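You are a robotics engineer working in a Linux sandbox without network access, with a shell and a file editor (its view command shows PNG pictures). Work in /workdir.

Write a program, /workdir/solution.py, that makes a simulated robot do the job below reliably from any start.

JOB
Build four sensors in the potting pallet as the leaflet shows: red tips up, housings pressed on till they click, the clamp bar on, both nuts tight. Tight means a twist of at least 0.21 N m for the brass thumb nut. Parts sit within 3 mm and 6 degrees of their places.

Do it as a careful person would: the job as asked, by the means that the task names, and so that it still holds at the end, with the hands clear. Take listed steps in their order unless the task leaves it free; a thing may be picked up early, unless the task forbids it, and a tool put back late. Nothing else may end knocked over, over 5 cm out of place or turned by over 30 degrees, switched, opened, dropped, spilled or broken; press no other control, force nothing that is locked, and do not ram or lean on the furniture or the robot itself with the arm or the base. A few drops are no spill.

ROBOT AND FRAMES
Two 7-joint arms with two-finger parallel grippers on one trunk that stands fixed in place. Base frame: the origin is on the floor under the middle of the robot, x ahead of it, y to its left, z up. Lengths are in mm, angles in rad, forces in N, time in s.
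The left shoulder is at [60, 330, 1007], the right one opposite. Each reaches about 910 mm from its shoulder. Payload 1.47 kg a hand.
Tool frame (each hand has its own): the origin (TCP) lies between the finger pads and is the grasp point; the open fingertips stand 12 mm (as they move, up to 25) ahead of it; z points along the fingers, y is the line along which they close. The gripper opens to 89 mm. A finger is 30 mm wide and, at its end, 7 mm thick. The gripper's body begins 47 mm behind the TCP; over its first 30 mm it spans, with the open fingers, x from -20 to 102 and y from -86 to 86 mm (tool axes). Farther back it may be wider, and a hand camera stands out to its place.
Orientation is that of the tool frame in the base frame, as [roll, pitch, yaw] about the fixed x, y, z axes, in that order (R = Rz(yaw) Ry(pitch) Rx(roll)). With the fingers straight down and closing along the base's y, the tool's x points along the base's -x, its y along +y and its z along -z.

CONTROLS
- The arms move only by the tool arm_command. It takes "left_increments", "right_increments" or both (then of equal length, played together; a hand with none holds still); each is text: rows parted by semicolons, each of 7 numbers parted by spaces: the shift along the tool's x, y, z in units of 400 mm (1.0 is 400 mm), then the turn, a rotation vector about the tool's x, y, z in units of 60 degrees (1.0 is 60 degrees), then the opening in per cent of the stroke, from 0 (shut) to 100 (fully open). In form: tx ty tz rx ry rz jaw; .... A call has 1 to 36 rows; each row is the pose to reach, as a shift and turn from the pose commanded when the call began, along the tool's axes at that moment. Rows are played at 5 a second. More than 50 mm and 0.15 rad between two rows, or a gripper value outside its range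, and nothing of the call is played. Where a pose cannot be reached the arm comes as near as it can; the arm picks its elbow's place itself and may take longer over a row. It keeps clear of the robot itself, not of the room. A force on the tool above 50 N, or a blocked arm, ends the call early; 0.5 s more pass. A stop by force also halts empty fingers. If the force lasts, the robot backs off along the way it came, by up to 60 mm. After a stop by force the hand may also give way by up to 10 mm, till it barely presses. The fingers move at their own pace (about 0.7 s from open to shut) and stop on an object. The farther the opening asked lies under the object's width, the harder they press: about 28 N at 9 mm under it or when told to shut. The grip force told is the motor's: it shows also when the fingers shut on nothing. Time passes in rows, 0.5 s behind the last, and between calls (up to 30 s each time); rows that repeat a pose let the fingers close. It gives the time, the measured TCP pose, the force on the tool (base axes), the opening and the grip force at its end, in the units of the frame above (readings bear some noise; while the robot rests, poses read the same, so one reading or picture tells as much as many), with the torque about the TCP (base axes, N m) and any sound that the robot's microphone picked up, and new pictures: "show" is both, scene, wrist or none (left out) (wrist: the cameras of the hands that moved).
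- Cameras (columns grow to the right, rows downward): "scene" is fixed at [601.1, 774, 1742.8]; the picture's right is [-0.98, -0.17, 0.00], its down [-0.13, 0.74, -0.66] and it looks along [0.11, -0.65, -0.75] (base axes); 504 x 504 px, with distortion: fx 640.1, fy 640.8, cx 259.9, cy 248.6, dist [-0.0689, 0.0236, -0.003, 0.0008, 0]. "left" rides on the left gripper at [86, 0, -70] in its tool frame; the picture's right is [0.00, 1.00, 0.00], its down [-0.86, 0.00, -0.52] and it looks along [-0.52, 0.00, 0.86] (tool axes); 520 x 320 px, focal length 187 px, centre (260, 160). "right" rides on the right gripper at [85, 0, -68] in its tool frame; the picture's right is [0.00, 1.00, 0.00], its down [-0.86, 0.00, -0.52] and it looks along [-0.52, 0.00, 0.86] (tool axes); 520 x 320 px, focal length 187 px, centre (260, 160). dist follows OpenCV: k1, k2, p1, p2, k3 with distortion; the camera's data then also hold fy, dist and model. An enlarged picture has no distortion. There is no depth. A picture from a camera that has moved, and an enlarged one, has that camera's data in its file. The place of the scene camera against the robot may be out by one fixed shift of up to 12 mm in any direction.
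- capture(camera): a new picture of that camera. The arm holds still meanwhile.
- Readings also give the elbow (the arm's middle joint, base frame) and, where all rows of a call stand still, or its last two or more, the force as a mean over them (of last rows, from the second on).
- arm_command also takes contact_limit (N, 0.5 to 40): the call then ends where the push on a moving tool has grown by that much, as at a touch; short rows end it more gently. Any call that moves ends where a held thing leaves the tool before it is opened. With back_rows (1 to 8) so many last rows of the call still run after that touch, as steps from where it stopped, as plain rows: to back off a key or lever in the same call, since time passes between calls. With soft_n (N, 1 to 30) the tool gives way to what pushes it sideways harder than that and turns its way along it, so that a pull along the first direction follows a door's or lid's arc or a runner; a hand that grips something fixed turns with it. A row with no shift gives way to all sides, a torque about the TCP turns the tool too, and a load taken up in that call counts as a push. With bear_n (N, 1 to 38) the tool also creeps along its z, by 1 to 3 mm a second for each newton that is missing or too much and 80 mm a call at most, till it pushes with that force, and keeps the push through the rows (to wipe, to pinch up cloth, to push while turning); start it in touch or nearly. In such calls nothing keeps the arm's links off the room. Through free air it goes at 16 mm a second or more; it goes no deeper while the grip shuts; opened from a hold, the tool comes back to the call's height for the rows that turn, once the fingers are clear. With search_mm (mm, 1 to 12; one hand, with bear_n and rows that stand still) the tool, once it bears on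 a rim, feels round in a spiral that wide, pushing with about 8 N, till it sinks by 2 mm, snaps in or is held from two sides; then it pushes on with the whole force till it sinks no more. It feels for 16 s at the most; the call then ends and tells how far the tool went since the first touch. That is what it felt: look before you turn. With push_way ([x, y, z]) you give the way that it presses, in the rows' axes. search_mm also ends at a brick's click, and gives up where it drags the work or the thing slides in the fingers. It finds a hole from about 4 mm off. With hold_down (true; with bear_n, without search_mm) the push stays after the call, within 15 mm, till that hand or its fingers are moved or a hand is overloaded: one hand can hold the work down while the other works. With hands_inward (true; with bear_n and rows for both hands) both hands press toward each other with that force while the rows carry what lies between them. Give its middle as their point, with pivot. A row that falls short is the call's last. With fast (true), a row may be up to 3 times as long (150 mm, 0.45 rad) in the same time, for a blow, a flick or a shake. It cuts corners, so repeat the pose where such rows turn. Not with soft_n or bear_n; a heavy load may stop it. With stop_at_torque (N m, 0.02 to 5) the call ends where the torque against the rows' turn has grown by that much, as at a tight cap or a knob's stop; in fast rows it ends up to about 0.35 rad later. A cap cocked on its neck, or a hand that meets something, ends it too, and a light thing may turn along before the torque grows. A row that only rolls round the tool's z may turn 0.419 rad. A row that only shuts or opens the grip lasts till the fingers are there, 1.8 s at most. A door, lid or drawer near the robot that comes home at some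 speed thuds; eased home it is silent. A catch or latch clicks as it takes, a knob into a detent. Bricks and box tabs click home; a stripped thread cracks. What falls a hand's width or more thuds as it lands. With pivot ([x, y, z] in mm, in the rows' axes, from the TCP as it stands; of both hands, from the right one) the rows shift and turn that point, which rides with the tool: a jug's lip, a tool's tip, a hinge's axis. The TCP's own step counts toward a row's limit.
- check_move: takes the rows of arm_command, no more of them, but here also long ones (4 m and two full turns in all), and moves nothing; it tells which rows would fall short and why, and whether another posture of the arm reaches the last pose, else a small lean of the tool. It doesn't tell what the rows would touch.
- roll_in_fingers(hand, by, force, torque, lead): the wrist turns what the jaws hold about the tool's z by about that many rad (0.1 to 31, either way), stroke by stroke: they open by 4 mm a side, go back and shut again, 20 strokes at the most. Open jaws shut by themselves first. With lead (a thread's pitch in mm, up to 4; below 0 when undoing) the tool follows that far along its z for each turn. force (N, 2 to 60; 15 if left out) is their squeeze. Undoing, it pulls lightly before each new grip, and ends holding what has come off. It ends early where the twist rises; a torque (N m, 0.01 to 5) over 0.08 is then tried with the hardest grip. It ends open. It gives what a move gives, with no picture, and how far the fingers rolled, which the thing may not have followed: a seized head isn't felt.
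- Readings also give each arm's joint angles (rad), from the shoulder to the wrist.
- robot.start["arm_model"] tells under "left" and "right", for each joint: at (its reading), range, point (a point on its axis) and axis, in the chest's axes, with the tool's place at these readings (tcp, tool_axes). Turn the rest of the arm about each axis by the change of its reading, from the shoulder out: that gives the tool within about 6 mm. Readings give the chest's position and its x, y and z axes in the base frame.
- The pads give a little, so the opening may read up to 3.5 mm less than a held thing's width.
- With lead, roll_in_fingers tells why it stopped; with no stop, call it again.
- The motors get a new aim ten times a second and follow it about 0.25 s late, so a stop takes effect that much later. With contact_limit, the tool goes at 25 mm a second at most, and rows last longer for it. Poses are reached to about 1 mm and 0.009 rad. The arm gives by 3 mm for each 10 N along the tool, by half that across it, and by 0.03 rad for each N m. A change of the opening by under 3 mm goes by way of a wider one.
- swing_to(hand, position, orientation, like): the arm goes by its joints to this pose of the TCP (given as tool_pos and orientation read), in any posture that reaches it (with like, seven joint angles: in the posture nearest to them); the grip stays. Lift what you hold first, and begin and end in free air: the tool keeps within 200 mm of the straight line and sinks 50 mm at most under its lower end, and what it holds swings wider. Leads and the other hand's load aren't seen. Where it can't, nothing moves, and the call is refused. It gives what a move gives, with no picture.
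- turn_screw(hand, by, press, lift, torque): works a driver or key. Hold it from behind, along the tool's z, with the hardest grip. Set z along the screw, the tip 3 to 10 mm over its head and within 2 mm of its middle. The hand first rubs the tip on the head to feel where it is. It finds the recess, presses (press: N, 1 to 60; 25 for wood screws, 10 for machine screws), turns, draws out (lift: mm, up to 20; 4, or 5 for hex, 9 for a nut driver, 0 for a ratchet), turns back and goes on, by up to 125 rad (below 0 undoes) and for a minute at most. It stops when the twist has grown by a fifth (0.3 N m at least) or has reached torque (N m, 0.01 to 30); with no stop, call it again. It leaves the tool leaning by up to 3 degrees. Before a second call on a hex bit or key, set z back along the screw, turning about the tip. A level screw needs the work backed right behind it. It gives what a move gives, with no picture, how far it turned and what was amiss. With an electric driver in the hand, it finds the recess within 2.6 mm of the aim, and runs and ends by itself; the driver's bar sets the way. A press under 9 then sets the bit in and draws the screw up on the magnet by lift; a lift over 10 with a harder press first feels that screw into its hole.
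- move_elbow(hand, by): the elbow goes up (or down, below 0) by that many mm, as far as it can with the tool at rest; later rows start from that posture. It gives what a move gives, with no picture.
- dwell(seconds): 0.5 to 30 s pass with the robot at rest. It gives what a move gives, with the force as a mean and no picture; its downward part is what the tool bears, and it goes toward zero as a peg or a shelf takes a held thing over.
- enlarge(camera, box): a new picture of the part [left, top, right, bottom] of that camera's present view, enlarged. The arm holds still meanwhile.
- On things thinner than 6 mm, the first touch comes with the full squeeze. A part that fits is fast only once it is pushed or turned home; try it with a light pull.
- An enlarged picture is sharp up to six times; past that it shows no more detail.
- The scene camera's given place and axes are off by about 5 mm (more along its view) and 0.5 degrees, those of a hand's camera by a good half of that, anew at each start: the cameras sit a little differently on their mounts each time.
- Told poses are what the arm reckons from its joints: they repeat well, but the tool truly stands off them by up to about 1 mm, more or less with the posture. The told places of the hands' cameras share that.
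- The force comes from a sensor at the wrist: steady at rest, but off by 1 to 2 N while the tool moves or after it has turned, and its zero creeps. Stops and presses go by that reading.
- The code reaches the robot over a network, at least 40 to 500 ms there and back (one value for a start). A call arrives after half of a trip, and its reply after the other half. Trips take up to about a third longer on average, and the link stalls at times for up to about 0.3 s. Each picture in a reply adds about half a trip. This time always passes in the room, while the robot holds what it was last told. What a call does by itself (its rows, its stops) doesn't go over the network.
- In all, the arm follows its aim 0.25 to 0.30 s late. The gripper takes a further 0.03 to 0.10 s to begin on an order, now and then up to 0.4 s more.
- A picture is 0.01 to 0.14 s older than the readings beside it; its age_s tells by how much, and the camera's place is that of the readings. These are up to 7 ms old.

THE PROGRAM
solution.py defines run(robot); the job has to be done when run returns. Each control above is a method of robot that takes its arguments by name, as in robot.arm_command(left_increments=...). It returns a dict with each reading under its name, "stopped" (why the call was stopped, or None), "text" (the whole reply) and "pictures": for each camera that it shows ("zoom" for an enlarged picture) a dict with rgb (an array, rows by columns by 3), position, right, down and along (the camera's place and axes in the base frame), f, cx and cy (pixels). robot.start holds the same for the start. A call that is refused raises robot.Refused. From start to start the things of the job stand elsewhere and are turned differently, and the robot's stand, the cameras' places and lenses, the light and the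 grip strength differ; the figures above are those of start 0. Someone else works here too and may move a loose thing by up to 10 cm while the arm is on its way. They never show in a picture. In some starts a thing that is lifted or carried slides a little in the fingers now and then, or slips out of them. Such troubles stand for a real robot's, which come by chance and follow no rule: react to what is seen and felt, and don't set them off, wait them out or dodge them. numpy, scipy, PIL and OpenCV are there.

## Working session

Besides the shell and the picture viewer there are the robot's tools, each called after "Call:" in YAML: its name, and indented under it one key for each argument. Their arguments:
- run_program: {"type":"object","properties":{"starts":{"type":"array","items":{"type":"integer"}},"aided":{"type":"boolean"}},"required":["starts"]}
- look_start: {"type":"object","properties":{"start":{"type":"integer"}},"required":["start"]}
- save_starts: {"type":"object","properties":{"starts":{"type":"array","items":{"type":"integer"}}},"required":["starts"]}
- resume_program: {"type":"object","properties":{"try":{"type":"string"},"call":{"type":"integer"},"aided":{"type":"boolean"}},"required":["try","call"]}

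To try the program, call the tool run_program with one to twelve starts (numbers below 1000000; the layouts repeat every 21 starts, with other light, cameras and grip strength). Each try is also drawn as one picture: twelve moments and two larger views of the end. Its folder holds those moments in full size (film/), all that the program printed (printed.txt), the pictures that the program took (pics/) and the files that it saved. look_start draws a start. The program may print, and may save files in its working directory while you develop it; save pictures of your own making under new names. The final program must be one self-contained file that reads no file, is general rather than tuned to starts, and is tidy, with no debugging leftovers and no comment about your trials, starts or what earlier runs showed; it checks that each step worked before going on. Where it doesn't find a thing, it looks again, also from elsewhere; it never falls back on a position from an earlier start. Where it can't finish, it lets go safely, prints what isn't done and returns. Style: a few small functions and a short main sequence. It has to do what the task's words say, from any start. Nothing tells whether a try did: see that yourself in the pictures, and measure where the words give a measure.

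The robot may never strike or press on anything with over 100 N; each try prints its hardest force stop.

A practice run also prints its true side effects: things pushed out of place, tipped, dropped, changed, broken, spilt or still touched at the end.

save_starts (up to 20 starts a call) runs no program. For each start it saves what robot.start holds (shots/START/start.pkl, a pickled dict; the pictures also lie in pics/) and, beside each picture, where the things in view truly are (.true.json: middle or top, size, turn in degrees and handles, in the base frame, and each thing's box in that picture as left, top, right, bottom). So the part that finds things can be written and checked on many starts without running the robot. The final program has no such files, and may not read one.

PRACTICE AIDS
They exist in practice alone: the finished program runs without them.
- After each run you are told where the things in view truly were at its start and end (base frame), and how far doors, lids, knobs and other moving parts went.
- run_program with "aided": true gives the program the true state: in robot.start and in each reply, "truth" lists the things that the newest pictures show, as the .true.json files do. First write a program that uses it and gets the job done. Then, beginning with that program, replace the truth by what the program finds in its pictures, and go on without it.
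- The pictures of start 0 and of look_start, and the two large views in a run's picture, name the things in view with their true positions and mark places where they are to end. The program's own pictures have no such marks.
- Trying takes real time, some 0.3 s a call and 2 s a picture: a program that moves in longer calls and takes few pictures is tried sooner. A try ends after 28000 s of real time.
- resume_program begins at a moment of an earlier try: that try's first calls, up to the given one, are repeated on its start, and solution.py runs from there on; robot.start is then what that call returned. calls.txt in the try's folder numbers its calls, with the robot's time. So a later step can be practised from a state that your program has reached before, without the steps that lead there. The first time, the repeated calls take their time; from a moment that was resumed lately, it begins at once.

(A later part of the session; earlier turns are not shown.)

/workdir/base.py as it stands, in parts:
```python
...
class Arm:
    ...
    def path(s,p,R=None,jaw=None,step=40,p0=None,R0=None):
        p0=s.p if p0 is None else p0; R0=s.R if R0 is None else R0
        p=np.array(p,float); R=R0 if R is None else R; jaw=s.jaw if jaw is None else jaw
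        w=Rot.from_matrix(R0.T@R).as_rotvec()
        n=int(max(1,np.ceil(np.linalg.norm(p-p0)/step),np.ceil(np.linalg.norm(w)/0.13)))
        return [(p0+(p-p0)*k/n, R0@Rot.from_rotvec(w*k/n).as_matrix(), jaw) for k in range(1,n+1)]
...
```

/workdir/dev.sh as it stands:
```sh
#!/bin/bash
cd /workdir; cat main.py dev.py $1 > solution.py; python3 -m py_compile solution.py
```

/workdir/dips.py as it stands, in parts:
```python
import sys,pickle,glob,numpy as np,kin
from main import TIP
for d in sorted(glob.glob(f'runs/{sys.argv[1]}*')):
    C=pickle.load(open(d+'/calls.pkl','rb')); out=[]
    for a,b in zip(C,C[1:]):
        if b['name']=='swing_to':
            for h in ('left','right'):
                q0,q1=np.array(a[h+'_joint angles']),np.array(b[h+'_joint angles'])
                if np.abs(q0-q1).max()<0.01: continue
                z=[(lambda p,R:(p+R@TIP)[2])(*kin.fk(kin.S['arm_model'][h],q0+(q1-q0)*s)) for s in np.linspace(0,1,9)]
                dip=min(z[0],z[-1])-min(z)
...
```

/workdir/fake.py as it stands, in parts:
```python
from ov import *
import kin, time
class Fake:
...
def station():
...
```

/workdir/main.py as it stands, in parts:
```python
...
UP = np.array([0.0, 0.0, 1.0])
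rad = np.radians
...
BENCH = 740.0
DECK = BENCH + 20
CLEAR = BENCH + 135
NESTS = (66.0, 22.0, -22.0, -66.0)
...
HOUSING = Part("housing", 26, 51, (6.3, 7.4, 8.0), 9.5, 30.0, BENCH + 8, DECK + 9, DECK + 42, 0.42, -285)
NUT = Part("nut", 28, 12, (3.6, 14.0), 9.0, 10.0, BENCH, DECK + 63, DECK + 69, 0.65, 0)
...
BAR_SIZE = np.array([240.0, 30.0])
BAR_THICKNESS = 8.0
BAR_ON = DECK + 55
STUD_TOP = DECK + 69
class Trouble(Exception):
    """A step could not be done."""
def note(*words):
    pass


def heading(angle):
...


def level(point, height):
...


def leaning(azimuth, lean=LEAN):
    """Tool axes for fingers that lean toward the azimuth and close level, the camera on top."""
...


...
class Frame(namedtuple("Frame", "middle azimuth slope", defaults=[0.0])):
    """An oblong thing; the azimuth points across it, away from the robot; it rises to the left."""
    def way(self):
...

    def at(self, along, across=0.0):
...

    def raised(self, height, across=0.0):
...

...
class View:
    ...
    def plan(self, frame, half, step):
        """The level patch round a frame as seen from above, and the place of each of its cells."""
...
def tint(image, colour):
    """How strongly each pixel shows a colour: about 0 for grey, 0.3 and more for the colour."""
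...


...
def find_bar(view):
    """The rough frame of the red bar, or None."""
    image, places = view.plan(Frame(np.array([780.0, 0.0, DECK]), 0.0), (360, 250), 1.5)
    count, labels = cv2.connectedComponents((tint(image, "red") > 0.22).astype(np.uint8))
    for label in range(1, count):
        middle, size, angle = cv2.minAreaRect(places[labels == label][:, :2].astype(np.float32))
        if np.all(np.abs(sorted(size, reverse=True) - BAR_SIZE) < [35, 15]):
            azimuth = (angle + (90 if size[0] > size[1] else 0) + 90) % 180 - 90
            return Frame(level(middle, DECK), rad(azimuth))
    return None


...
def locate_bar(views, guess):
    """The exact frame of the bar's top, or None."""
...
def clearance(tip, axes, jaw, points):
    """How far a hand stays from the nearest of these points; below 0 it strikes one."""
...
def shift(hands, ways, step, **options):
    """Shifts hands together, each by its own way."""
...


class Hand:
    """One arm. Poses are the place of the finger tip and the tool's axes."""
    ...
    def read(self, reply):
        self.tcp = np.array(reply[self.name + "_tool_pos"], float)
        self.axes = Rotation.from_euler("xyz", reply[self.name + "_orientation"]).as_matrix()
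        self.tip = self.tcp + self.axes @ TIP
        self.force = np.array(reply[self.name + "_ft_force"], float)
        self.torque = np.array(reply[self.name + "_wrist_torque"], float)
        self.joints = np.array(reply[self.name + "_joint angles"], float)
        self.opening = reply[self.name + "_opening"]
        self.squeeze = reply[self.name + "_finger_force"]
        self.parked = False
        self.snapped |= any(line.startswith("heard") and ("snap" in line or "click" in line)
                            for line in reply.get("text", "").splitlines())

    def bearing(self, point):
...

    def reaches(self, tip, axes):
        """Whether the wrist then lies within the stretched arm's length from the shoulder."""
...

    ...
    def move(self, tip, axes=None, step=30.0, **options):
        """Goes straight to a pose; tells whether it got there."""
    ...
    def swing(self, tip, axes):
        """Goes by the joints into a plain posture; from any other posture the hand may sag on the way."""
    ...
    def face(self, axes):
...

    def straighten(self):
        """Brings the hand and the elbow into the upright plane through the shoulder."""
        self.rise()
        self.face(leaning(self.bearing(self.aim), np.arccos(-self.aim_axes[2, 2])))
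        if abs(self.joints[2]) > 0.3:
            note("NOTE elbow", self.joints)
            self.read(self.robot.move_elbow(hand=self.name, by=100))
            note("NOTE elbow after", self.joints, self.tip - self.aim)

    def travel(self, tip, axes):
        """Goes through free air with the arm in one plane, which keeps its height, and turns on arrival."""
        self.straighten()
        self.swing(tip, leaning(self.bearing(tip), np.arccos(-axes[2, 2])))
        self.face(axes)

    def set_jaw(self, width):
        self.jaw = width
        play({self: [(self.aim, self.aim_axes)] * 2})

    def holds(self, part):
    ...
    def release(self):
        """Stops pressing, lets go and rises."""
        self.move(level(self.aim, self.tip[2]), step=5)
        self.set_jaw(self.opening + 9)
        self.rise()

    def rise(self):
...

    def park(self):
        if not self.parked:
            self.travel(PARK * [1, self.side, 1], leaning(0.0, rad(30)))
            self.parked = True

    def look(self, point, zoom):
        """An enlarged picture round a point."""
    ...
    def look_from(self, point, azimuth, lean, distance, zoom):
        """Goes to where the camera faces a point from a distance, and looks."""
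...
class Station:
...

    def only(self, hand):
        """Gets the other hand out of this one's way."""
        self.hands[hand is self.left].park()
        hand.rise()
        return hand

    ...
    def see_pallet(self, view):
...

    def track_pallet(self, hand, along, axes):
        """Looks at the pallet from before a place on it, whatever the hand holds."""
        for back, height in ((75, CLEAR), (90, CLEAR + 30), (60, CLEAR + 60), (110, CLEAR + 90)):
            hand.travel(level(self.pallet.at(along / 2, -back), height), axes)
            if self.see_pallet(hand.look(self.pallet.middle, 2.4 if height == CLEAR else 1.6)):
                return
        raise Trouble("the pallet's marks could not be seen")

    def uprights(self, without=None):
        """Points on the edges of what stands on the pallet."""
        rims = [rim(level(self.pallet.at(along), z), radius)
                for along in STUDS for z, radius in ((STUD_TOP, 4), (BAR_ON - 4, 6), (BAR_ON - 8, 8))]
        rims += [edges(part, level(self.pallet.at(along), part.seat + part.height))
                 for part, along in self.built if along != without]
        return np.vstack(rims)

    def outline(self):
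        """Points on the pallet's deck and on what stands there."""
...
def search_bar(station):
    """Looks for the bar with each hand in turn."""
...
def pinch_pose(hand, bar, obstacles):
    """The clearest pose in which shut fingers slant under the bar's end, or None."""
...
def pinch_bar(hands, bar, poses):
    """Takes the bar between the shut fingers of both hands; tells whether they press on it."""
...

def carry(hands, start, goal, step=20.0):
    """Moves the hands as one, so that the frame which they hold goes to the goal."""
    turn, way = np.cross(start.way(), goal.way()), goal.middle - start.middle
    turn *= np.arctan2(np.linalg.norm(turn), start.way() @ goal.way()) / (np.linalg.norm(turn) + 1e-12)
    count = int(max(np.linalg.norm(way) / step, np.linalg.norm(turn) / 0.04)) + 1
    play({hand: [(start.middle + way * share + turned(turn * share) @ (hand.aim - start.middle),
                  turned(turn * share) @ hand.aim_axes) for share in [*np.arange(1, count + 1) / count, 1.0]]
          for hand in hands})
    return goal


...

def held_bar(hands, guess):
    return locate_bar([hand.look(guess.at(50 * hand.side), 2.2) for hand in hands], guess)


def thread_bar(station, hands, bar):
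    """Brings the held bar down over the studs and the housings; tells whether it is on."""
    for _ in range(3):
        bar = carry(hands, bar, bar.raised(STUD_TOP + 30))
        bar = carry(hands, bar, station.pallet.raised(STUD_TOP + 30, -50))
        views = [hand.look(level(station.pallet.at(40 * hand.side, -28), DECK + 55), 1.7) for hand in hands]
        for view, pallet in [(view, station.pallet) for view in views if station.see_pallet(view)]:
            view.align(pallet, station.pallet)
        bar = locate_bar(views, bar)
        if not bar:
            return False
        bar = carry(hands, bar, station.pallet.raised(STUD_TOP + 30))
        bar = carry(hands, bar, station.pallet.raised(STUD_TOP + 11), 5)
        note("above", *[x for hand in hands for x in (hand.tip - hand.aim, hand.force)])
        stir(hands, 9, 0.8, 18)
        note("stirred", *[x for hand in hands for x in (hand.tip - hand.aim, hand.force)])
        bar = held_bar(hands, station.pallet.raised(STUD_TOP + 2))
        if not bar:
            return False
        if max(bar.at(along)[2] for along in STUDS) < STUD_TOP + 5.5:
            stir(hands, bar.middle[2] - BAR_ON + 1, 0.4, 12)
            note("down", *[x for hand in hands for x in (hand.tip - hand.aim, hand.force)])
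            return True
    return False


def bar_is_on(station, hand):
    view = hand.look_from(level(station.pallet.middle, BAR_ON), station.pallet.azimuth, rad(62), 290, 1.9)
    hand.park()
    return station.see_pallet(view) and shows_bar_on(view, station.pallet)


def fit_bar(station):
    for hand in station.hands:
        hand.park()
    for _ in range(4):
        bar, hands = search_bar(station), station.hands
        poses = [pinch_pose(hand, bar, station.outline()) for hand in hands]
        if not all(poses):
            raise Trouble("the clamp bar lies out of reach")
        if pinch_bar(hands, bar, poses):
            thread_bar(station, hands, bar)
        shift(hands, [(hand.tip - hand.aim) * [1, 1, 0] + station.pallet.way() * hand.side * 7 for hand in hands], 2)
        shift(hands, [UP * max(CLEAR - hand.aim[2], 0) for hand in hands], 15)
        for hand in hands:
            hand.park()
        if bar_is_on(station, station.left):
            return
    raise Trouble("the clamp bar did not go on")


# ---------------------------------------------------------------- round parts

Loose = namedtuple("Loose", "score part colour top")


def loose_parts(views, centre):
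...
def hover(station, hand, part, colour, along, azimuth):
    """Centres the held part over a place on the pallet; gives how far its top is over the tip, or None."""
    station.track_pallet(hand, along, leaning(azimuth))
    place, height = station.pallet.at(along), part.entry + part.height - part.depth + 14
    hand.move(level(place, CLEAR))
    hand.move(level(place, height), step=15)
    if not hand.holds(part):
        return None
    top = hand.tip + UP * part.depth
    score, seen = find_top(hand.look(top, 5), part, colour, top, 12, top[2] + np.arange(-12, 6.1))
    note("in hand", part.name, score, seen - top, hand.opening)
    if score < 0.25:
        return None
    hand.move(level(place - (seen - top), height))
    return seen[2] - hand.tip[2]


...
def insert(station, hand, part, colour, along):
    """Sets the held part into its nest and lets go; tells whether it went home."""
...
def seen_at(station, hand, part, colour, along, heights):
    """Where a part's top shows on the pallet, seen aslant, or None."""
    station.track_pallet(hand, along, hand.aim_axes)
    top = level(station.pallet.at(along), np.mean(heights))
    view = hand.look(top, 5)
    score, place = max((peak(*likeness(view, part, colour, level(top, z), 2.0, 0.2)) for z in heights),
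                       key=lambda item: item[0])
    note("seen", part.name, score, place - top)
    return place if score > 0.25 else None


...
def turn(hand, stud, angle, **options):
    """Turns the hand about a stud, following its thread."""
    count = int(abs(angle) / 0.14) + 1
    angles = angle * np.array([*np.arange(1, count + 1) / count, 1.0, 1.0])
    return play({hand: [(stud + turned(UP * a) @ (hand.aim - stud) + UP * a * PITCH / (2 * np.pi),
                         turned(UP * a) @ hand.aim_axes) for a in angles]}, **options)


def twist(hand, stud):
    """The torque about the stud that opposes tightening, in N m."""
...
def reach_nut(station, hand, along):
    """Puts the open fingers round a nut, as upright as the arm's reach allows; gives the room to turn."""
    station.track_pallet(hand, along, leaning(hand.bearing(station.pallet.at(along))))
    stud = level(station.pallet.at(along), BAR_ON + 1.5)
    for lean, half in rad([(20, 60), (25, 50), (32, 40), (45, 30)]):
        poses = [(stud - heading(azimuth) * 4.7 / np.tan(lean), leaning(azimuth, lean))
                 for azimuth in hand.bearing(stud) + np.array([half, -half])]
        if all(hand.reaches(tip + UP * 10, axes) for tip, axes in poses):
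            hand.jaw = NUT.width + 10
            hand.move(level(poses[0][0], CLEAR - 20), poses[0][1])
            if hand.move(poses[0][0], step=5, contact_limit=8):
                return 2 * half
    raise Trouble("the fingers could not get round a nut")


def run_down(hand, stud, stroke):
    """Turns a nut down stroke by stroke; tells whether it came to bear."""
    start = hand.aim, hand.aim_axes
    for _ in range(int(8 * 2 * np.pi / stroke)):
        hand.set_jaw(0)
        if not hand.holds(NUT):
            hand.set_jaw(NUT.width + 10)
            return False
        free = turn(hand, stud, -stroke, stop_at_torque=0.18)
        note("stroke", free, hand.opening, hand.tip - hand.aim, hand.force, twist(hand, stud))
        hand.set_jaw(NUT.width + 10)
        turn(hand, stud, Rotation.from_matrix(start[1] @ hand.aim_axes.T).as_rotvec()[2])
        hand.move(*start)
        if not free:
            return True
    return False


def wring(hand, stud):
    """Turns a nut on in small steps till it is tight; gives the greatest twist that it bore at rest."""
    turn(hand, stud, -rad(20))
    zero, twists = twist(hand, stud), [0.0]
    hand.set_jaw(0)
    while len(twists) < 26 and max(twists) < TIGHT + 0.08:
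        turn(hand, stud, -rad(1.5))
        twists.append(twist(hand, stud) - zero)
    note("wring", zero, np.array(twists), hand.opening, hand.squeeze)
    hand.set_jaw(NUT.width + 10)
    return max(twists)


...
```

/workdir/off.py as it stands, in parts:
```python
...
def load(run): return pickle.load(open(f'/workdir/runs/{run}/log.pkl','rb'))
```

```bash
cd /workdir
python3 - <<'E'
import re
s = open('main.py').read()
old = s[s.index("    def straighten(self"):s.index("    def set_jaw(self")]
s = s.replace(old, '''    def travel(self, tip, axes):
        """Goes through free air with the arm in one upright plane, which keeps its height, and turns on arrival."""
        self.rise()
        self.face(leaning(self.bearing(self.aim), np.arccos(-self.aim_axes[2, 2])))
        self.swing(tip, leaning(self.bearing(tip), np.arccos(-axes[2, 2])))
        self.face(axes)

''')
s = s.replace('''        self.joints = np.array(reply[self.name + "_joint angles"], float)
''', '''        self.joints = np.array(reply[self.name + "_joint angles"], float)  # DEV
''').replace('''        self.squeeze = reply[self.name + "_finger_force"]
''', '''        self.squeeze = reply[self.name + "_finger_force"]  # DEV
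''')
old = s[s.index("    def track_pallet(self"):s.index("    def uprights(self")]
s = s.replace(old, '''    def track_pallet(self, hand, along, azimuth=None):
        """Looks at the pallet from before a place on it, whatever the hand holds."""
        hand.rise()
        for back, height in ((75, CLEAR), (90, CLEAR + 30), (60, CLEAR + 60), (110, CLEAR + 90)):
            tip = level(self.pallet.at(along / 2, -back), height)
            go = hand.move if np.linalg.norm(tip - hand.aim) < 110 else hand.travel
            go(tip, leaning(hand.bearing(tip) if azimuth is None else azimuth))
            if self.see_pallet(hand.look(self.pallet.middle, 2.4 if height == CLEAR else 1.6)):
                return
        raise Trouble("the pallet's marks could not be seen")

''')
s = s.replace("station.track_pallet(hand, along, leaning(azimuth))", "station.track_pallet(hand, along, azimuth)")
s = s.replace("station.track_pallet(hand, along, hand.aim_axes)", "station.track_pallet(hand, along)")
s = s.replace("station.track_pallet(hand, along, leaning(hand.bearing(station.pallet.at(along))))", "station.track_pallet(hand, along)")

# bar
s = s.replace('''    image, places = view.plan(Frame(np.array([780.0, 0.0, DECK]), 0.0), (360, 250), 1.5)
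    count, labels = cv2.connectedComponents((tint(image, "red") > 0.22).astype(np.uint8))
    for label in range(1, count):
        middle, size, angle = cv2.minAreaRect(places[labels == label][:, :2].astype(np.float32))
        if np.all(np.abs(sorted(size, reverse=True) - BAR_SIZE) < [35, 15]):
            azimuth = (angle + (90 if size[0] > size[1] else 0) + 90) % 180 - 90
            return Frame(level(middle, DECK), rad(azimuth))
    return None
''', '''    for height in (DECK, DECK + 30, BAR_ON + 5):
        image, places = view.plan(Frame(np.array([780.0, 0.0, height]), 0.0), (360, 250), 1.5)
        count, labels = cv2.connectedComponents((tint(image, "red") > 0.22).astype(np.uint8))
        for label in range(1, count):
            middle, size, angle = cv2.minAreaRect(places[labels == label][:, :2].astype(np.float32))
            if np.all(np.abs(sorted(size, reverse=True) - BAR_SIZE) < [25, 15]):
                azimuth = (angle + (90 if size[0] > size[1] else 0) + 90) % 180 - 90
                return Frame(level(middle, height), rad(azimuth))
    return None
''')
old = s[s.index("def held_bar("):s.index("def bar_is_on(")]
new = old.replace('''def held_bar(hands, guess):
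    return locate_bar([hand.look(guess.at(50 * hand.side), 2.2) for hand in hands], guess)


''', '')
new = new.replace("DECK + 55), 1.7) for hand in hands]", "DECK + 55), 1.7) for hand in station.hands]")
new = new.replace('''        bar = held_bar(hands, station.pallet.raised(STUD_TOP + 2))
''', '''        bar = station.pallet.raised(STUD_TOP + 2)
        bar = locate_bar([hand.look(bar.at(50 * hand.side), 2.2) for hand in station.hands], bar)
''')
s = s.replace(old, new)
s = s.replace('''def carry(hands, start''', '''def grip_bar(station, bar):
    """Takes the bar across its width with one hand that leans along it; gives that hand, or None."""
    tip = bar.middle - UP * min(BAR_THICKNESS + 3, bar.middle[2] - BENCH - 1)
    for lean in rad([45, 50, 55, 60]):
        for hand, other in (station.hands, station.hands[::-1]):
            axes = leaning(bar.azimuth - hand.side * np.pi / 2, lean)
            if all(hand.reaches(tip + heading(hand.bearing(tip)) * 12 + UP * z, axes) for z in (0, 120)):
                hand.travel(level(tip, CLEAR), axes)
                hand.set_jaw(BAR_SIZE[1] + 16)
                if not hand.move(tip, step=5, contact_limit=5):
                    return None
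                hand.set_jaw(0)
                note("bar gripped", hand.opening, np.degrees(lean), hand.joints)
                if abs(hand.opening - BAR_SIZE[1]) > 3:
                    return None
                watch = level(station.pallet.at(70 * other.side, -25), BAR_ON)
                other.look_from(watch, other.bearing(watch), rad(45), 260, 1.7)
                return hand
    raise Trouble("the clamp bar lies out of reach")


def carry(hands, start''')
old = s[s.index("def fit_bar("):s.index("# ---------------------------------------------------------------- round parts")]
s = s.replace(old, '''def fit_bar(station):
    hands = station.hands
    for _ in range(4):
        station.park()
        bar = search_bar(station)
        poses = [pinch_pose(hand, bar, station.outline()) for hand in hands]
        if all(poses):
            if pinch_bar(hands, bar, poses):
                thread_bar(station, hands, bar)
            shift(hands, [(hand.tip - hand.aim) * [1, 1, 0] + station.pallet.way() * hand.side * 7 for hand in hands], 2)
            shift(hands, [UP * max(CLEAR + 50 - hand.aim[2], 0) for hand in hands], 15)
        else:
            holder = grip_bar(station, bar)
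            if holder:
                thread_bar(station, [holder], bar)
            for hand in hands:
                hand.release()
        station.park()
        if bar_is_on(station, station.left):
            return
    raise Trouble("the clamp bar did not go on")


''')
s = s.replace('''    def only(self, hand):''', '''    def park(self):
        for hand in self.hands:
            hand.park()

    def only(self, hand):''')
s = s.replace('''        self.set_jaw(self.opening + 9)
''', '''        self.set_jaw(max(self.jaw, self.opening + 9))
''')
# nuts
s = s.replace('''    """Turns the hand about a stud, following its thread."""
    count = int(abs(angle) / 0.14) + 1
    angles = angle * np.array([*np.arange(1, count + 1) / count, 1.0, 1.0])
''', '''    """Sets the jaw, then turns the hand about a stud, following its thread."""
    count = int(abs(angle) / 0.145) + 1
    angles = angle * np.array([*np.arange(count + 1) / count, 1.0])
''')
old = s[s.index("def run_down("):s.index("def wring(")]
s = s.replace(old, '''def run_down(hand, stud, stroke):
    """Turns a nut down stroke by stroke; tells whether it came to bear."""
    start = hand.aim, hand.aim_axes
    for _ in range(int(8 * 2 * np.pi / stroke)):
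        hand.jaw = 0
        free = turn(hand, stud, -stroke, stop_at_torque=0.18)
        note("stroke", free, hand.opening, hand.tip - hand.aim, hand.force, twist(hand, stud))
        held, hand.jaw = hand.holds(NUT), NUT.width + 10
        turn(hand, stud, Rotation.from_matrix(start[1] @ hand.aim_axes.T).as_rotvec()[2])
        if not (free and held):
            hand.move(*start)
            return held
    return False


''')
s = s.replace("BAR_ON + 1.5)", "BAR_ON + 2)")
open('main.py','w').write(s)
E
cat > /tmp/t2.py <<'E'
import sys; sys.path.insert(0,'/workdir')
from fake import *
L=pickle.load(open('layouts.pkl','rb')); r,st=station()
for k,(p,yaw,b,byaw) in enumerate(L):
    st.pallet=Frame(level(p,760),rad(yaw+90)); st.built=[(HOUSING,a) for a in NESTS]; bar=Frame(level(b,760),rad(byaw+90))
    poses=[pinch_pose(h,bar,st.outline()) for h in st.hands]
    tip=bar.middle-UP*11
    one=[(h.name[0],l) for l in (45,50,55,60) for h in st.hands if all(h.reaches(tip+heading(h.bearing(tip))*12+UP*z,leaning(bar.azimuth-h.side*np.pi/2,rad(l))) for z in (0,120))]
    print(k,[q and round(clearance(*q,0,st.outline())) for q in poses],one[:2],end=' | ')
E
python3 /tmp/t2.py; ./dev.sh; sed -n '/^def thread_bar/,/^def bar_is_on/p' main.py
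```

```text
0 [71, 13] [] | 1 [11, 64] [] | 2 [40, 38] [] | 3 [10, 83] [] | 4 [13, 12] [] | 5 [5, 45] [] | 6 [12, 19] [] | 7 [41, 12] [] | 8 [65, 16] [] | 9 [40, None] [('l', 55), ('l', 60)] | 10 [47, 24] [] | 11 [12, 74] [] | 12 [13, 61] [] | 13 [26, 12] [] | 14 [25, 85] [] | 15 [9, 79] [] | 16 [46, 9] [] | 17 [33, 27] [] | 18 [31, 89] [] | 19 [2, 94] [] | def thread_bar(station, hands, bar):
    """Brings the held bar down over the studs and the housings; tells whether it is on."""
    for _ in range(3):
        bar = carry(hands, bar, bar.raised(STUD_TOP + 30))
        bar = carry(hands, bar, station.pallet.raised(STUD_TOP + 30, -50))
        views = [hand.look(level(station.pallet.at(40 * hand.side, -28), DECK + 55), 1.7) for hand in station.hands]
        for view, pallet in [(view, station.pallet) for view in views if station.see_pallet(view)]:
            view.align(pallet, station.pallet)
        bar = locate_bar(views, bar)
        if not bar:
            return False
        bar = carry(hands, bar, station.pallet.raised(STUD_TOP + 30))
        bar = carry(hands, bar, station.pallet.raised(STUD_TOP + 11), 5)
        note("above", *[x for hand in hands for x in (hand.tip - hand.aim, hand.force)])
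        stir(hands, 9, 0.8, 18)
        note("stirred", *[x for hand in hands for x in (hand.tip - hand.aim, hand.force)])
        bar = station.pallet.raised(STUD_TOP + 2)
        bar = locate_bar([hand.look(bar.at(50 * hand.side), 2.2) for hand in station.hands], bar)
        if not bar:
            return False
        if max(bar.at(along)[2] for along in STUDS) < STUD_TOP + 5.5:
            stir(hands, bar.middle[2] - BAR_ON + 1, 0.4, 12)
            note("down", *[x for hand in hands for x in (hand.tip - hand.aim, hand.force)])
            return True
    return False


def bar_is_on(station, hand):
```

```bash
cd /workdir && wc -l main.py dev.py solution.py
```

```text
  1055 main.py
    43 dev.py
  1098 solution.py
  2196 total
```

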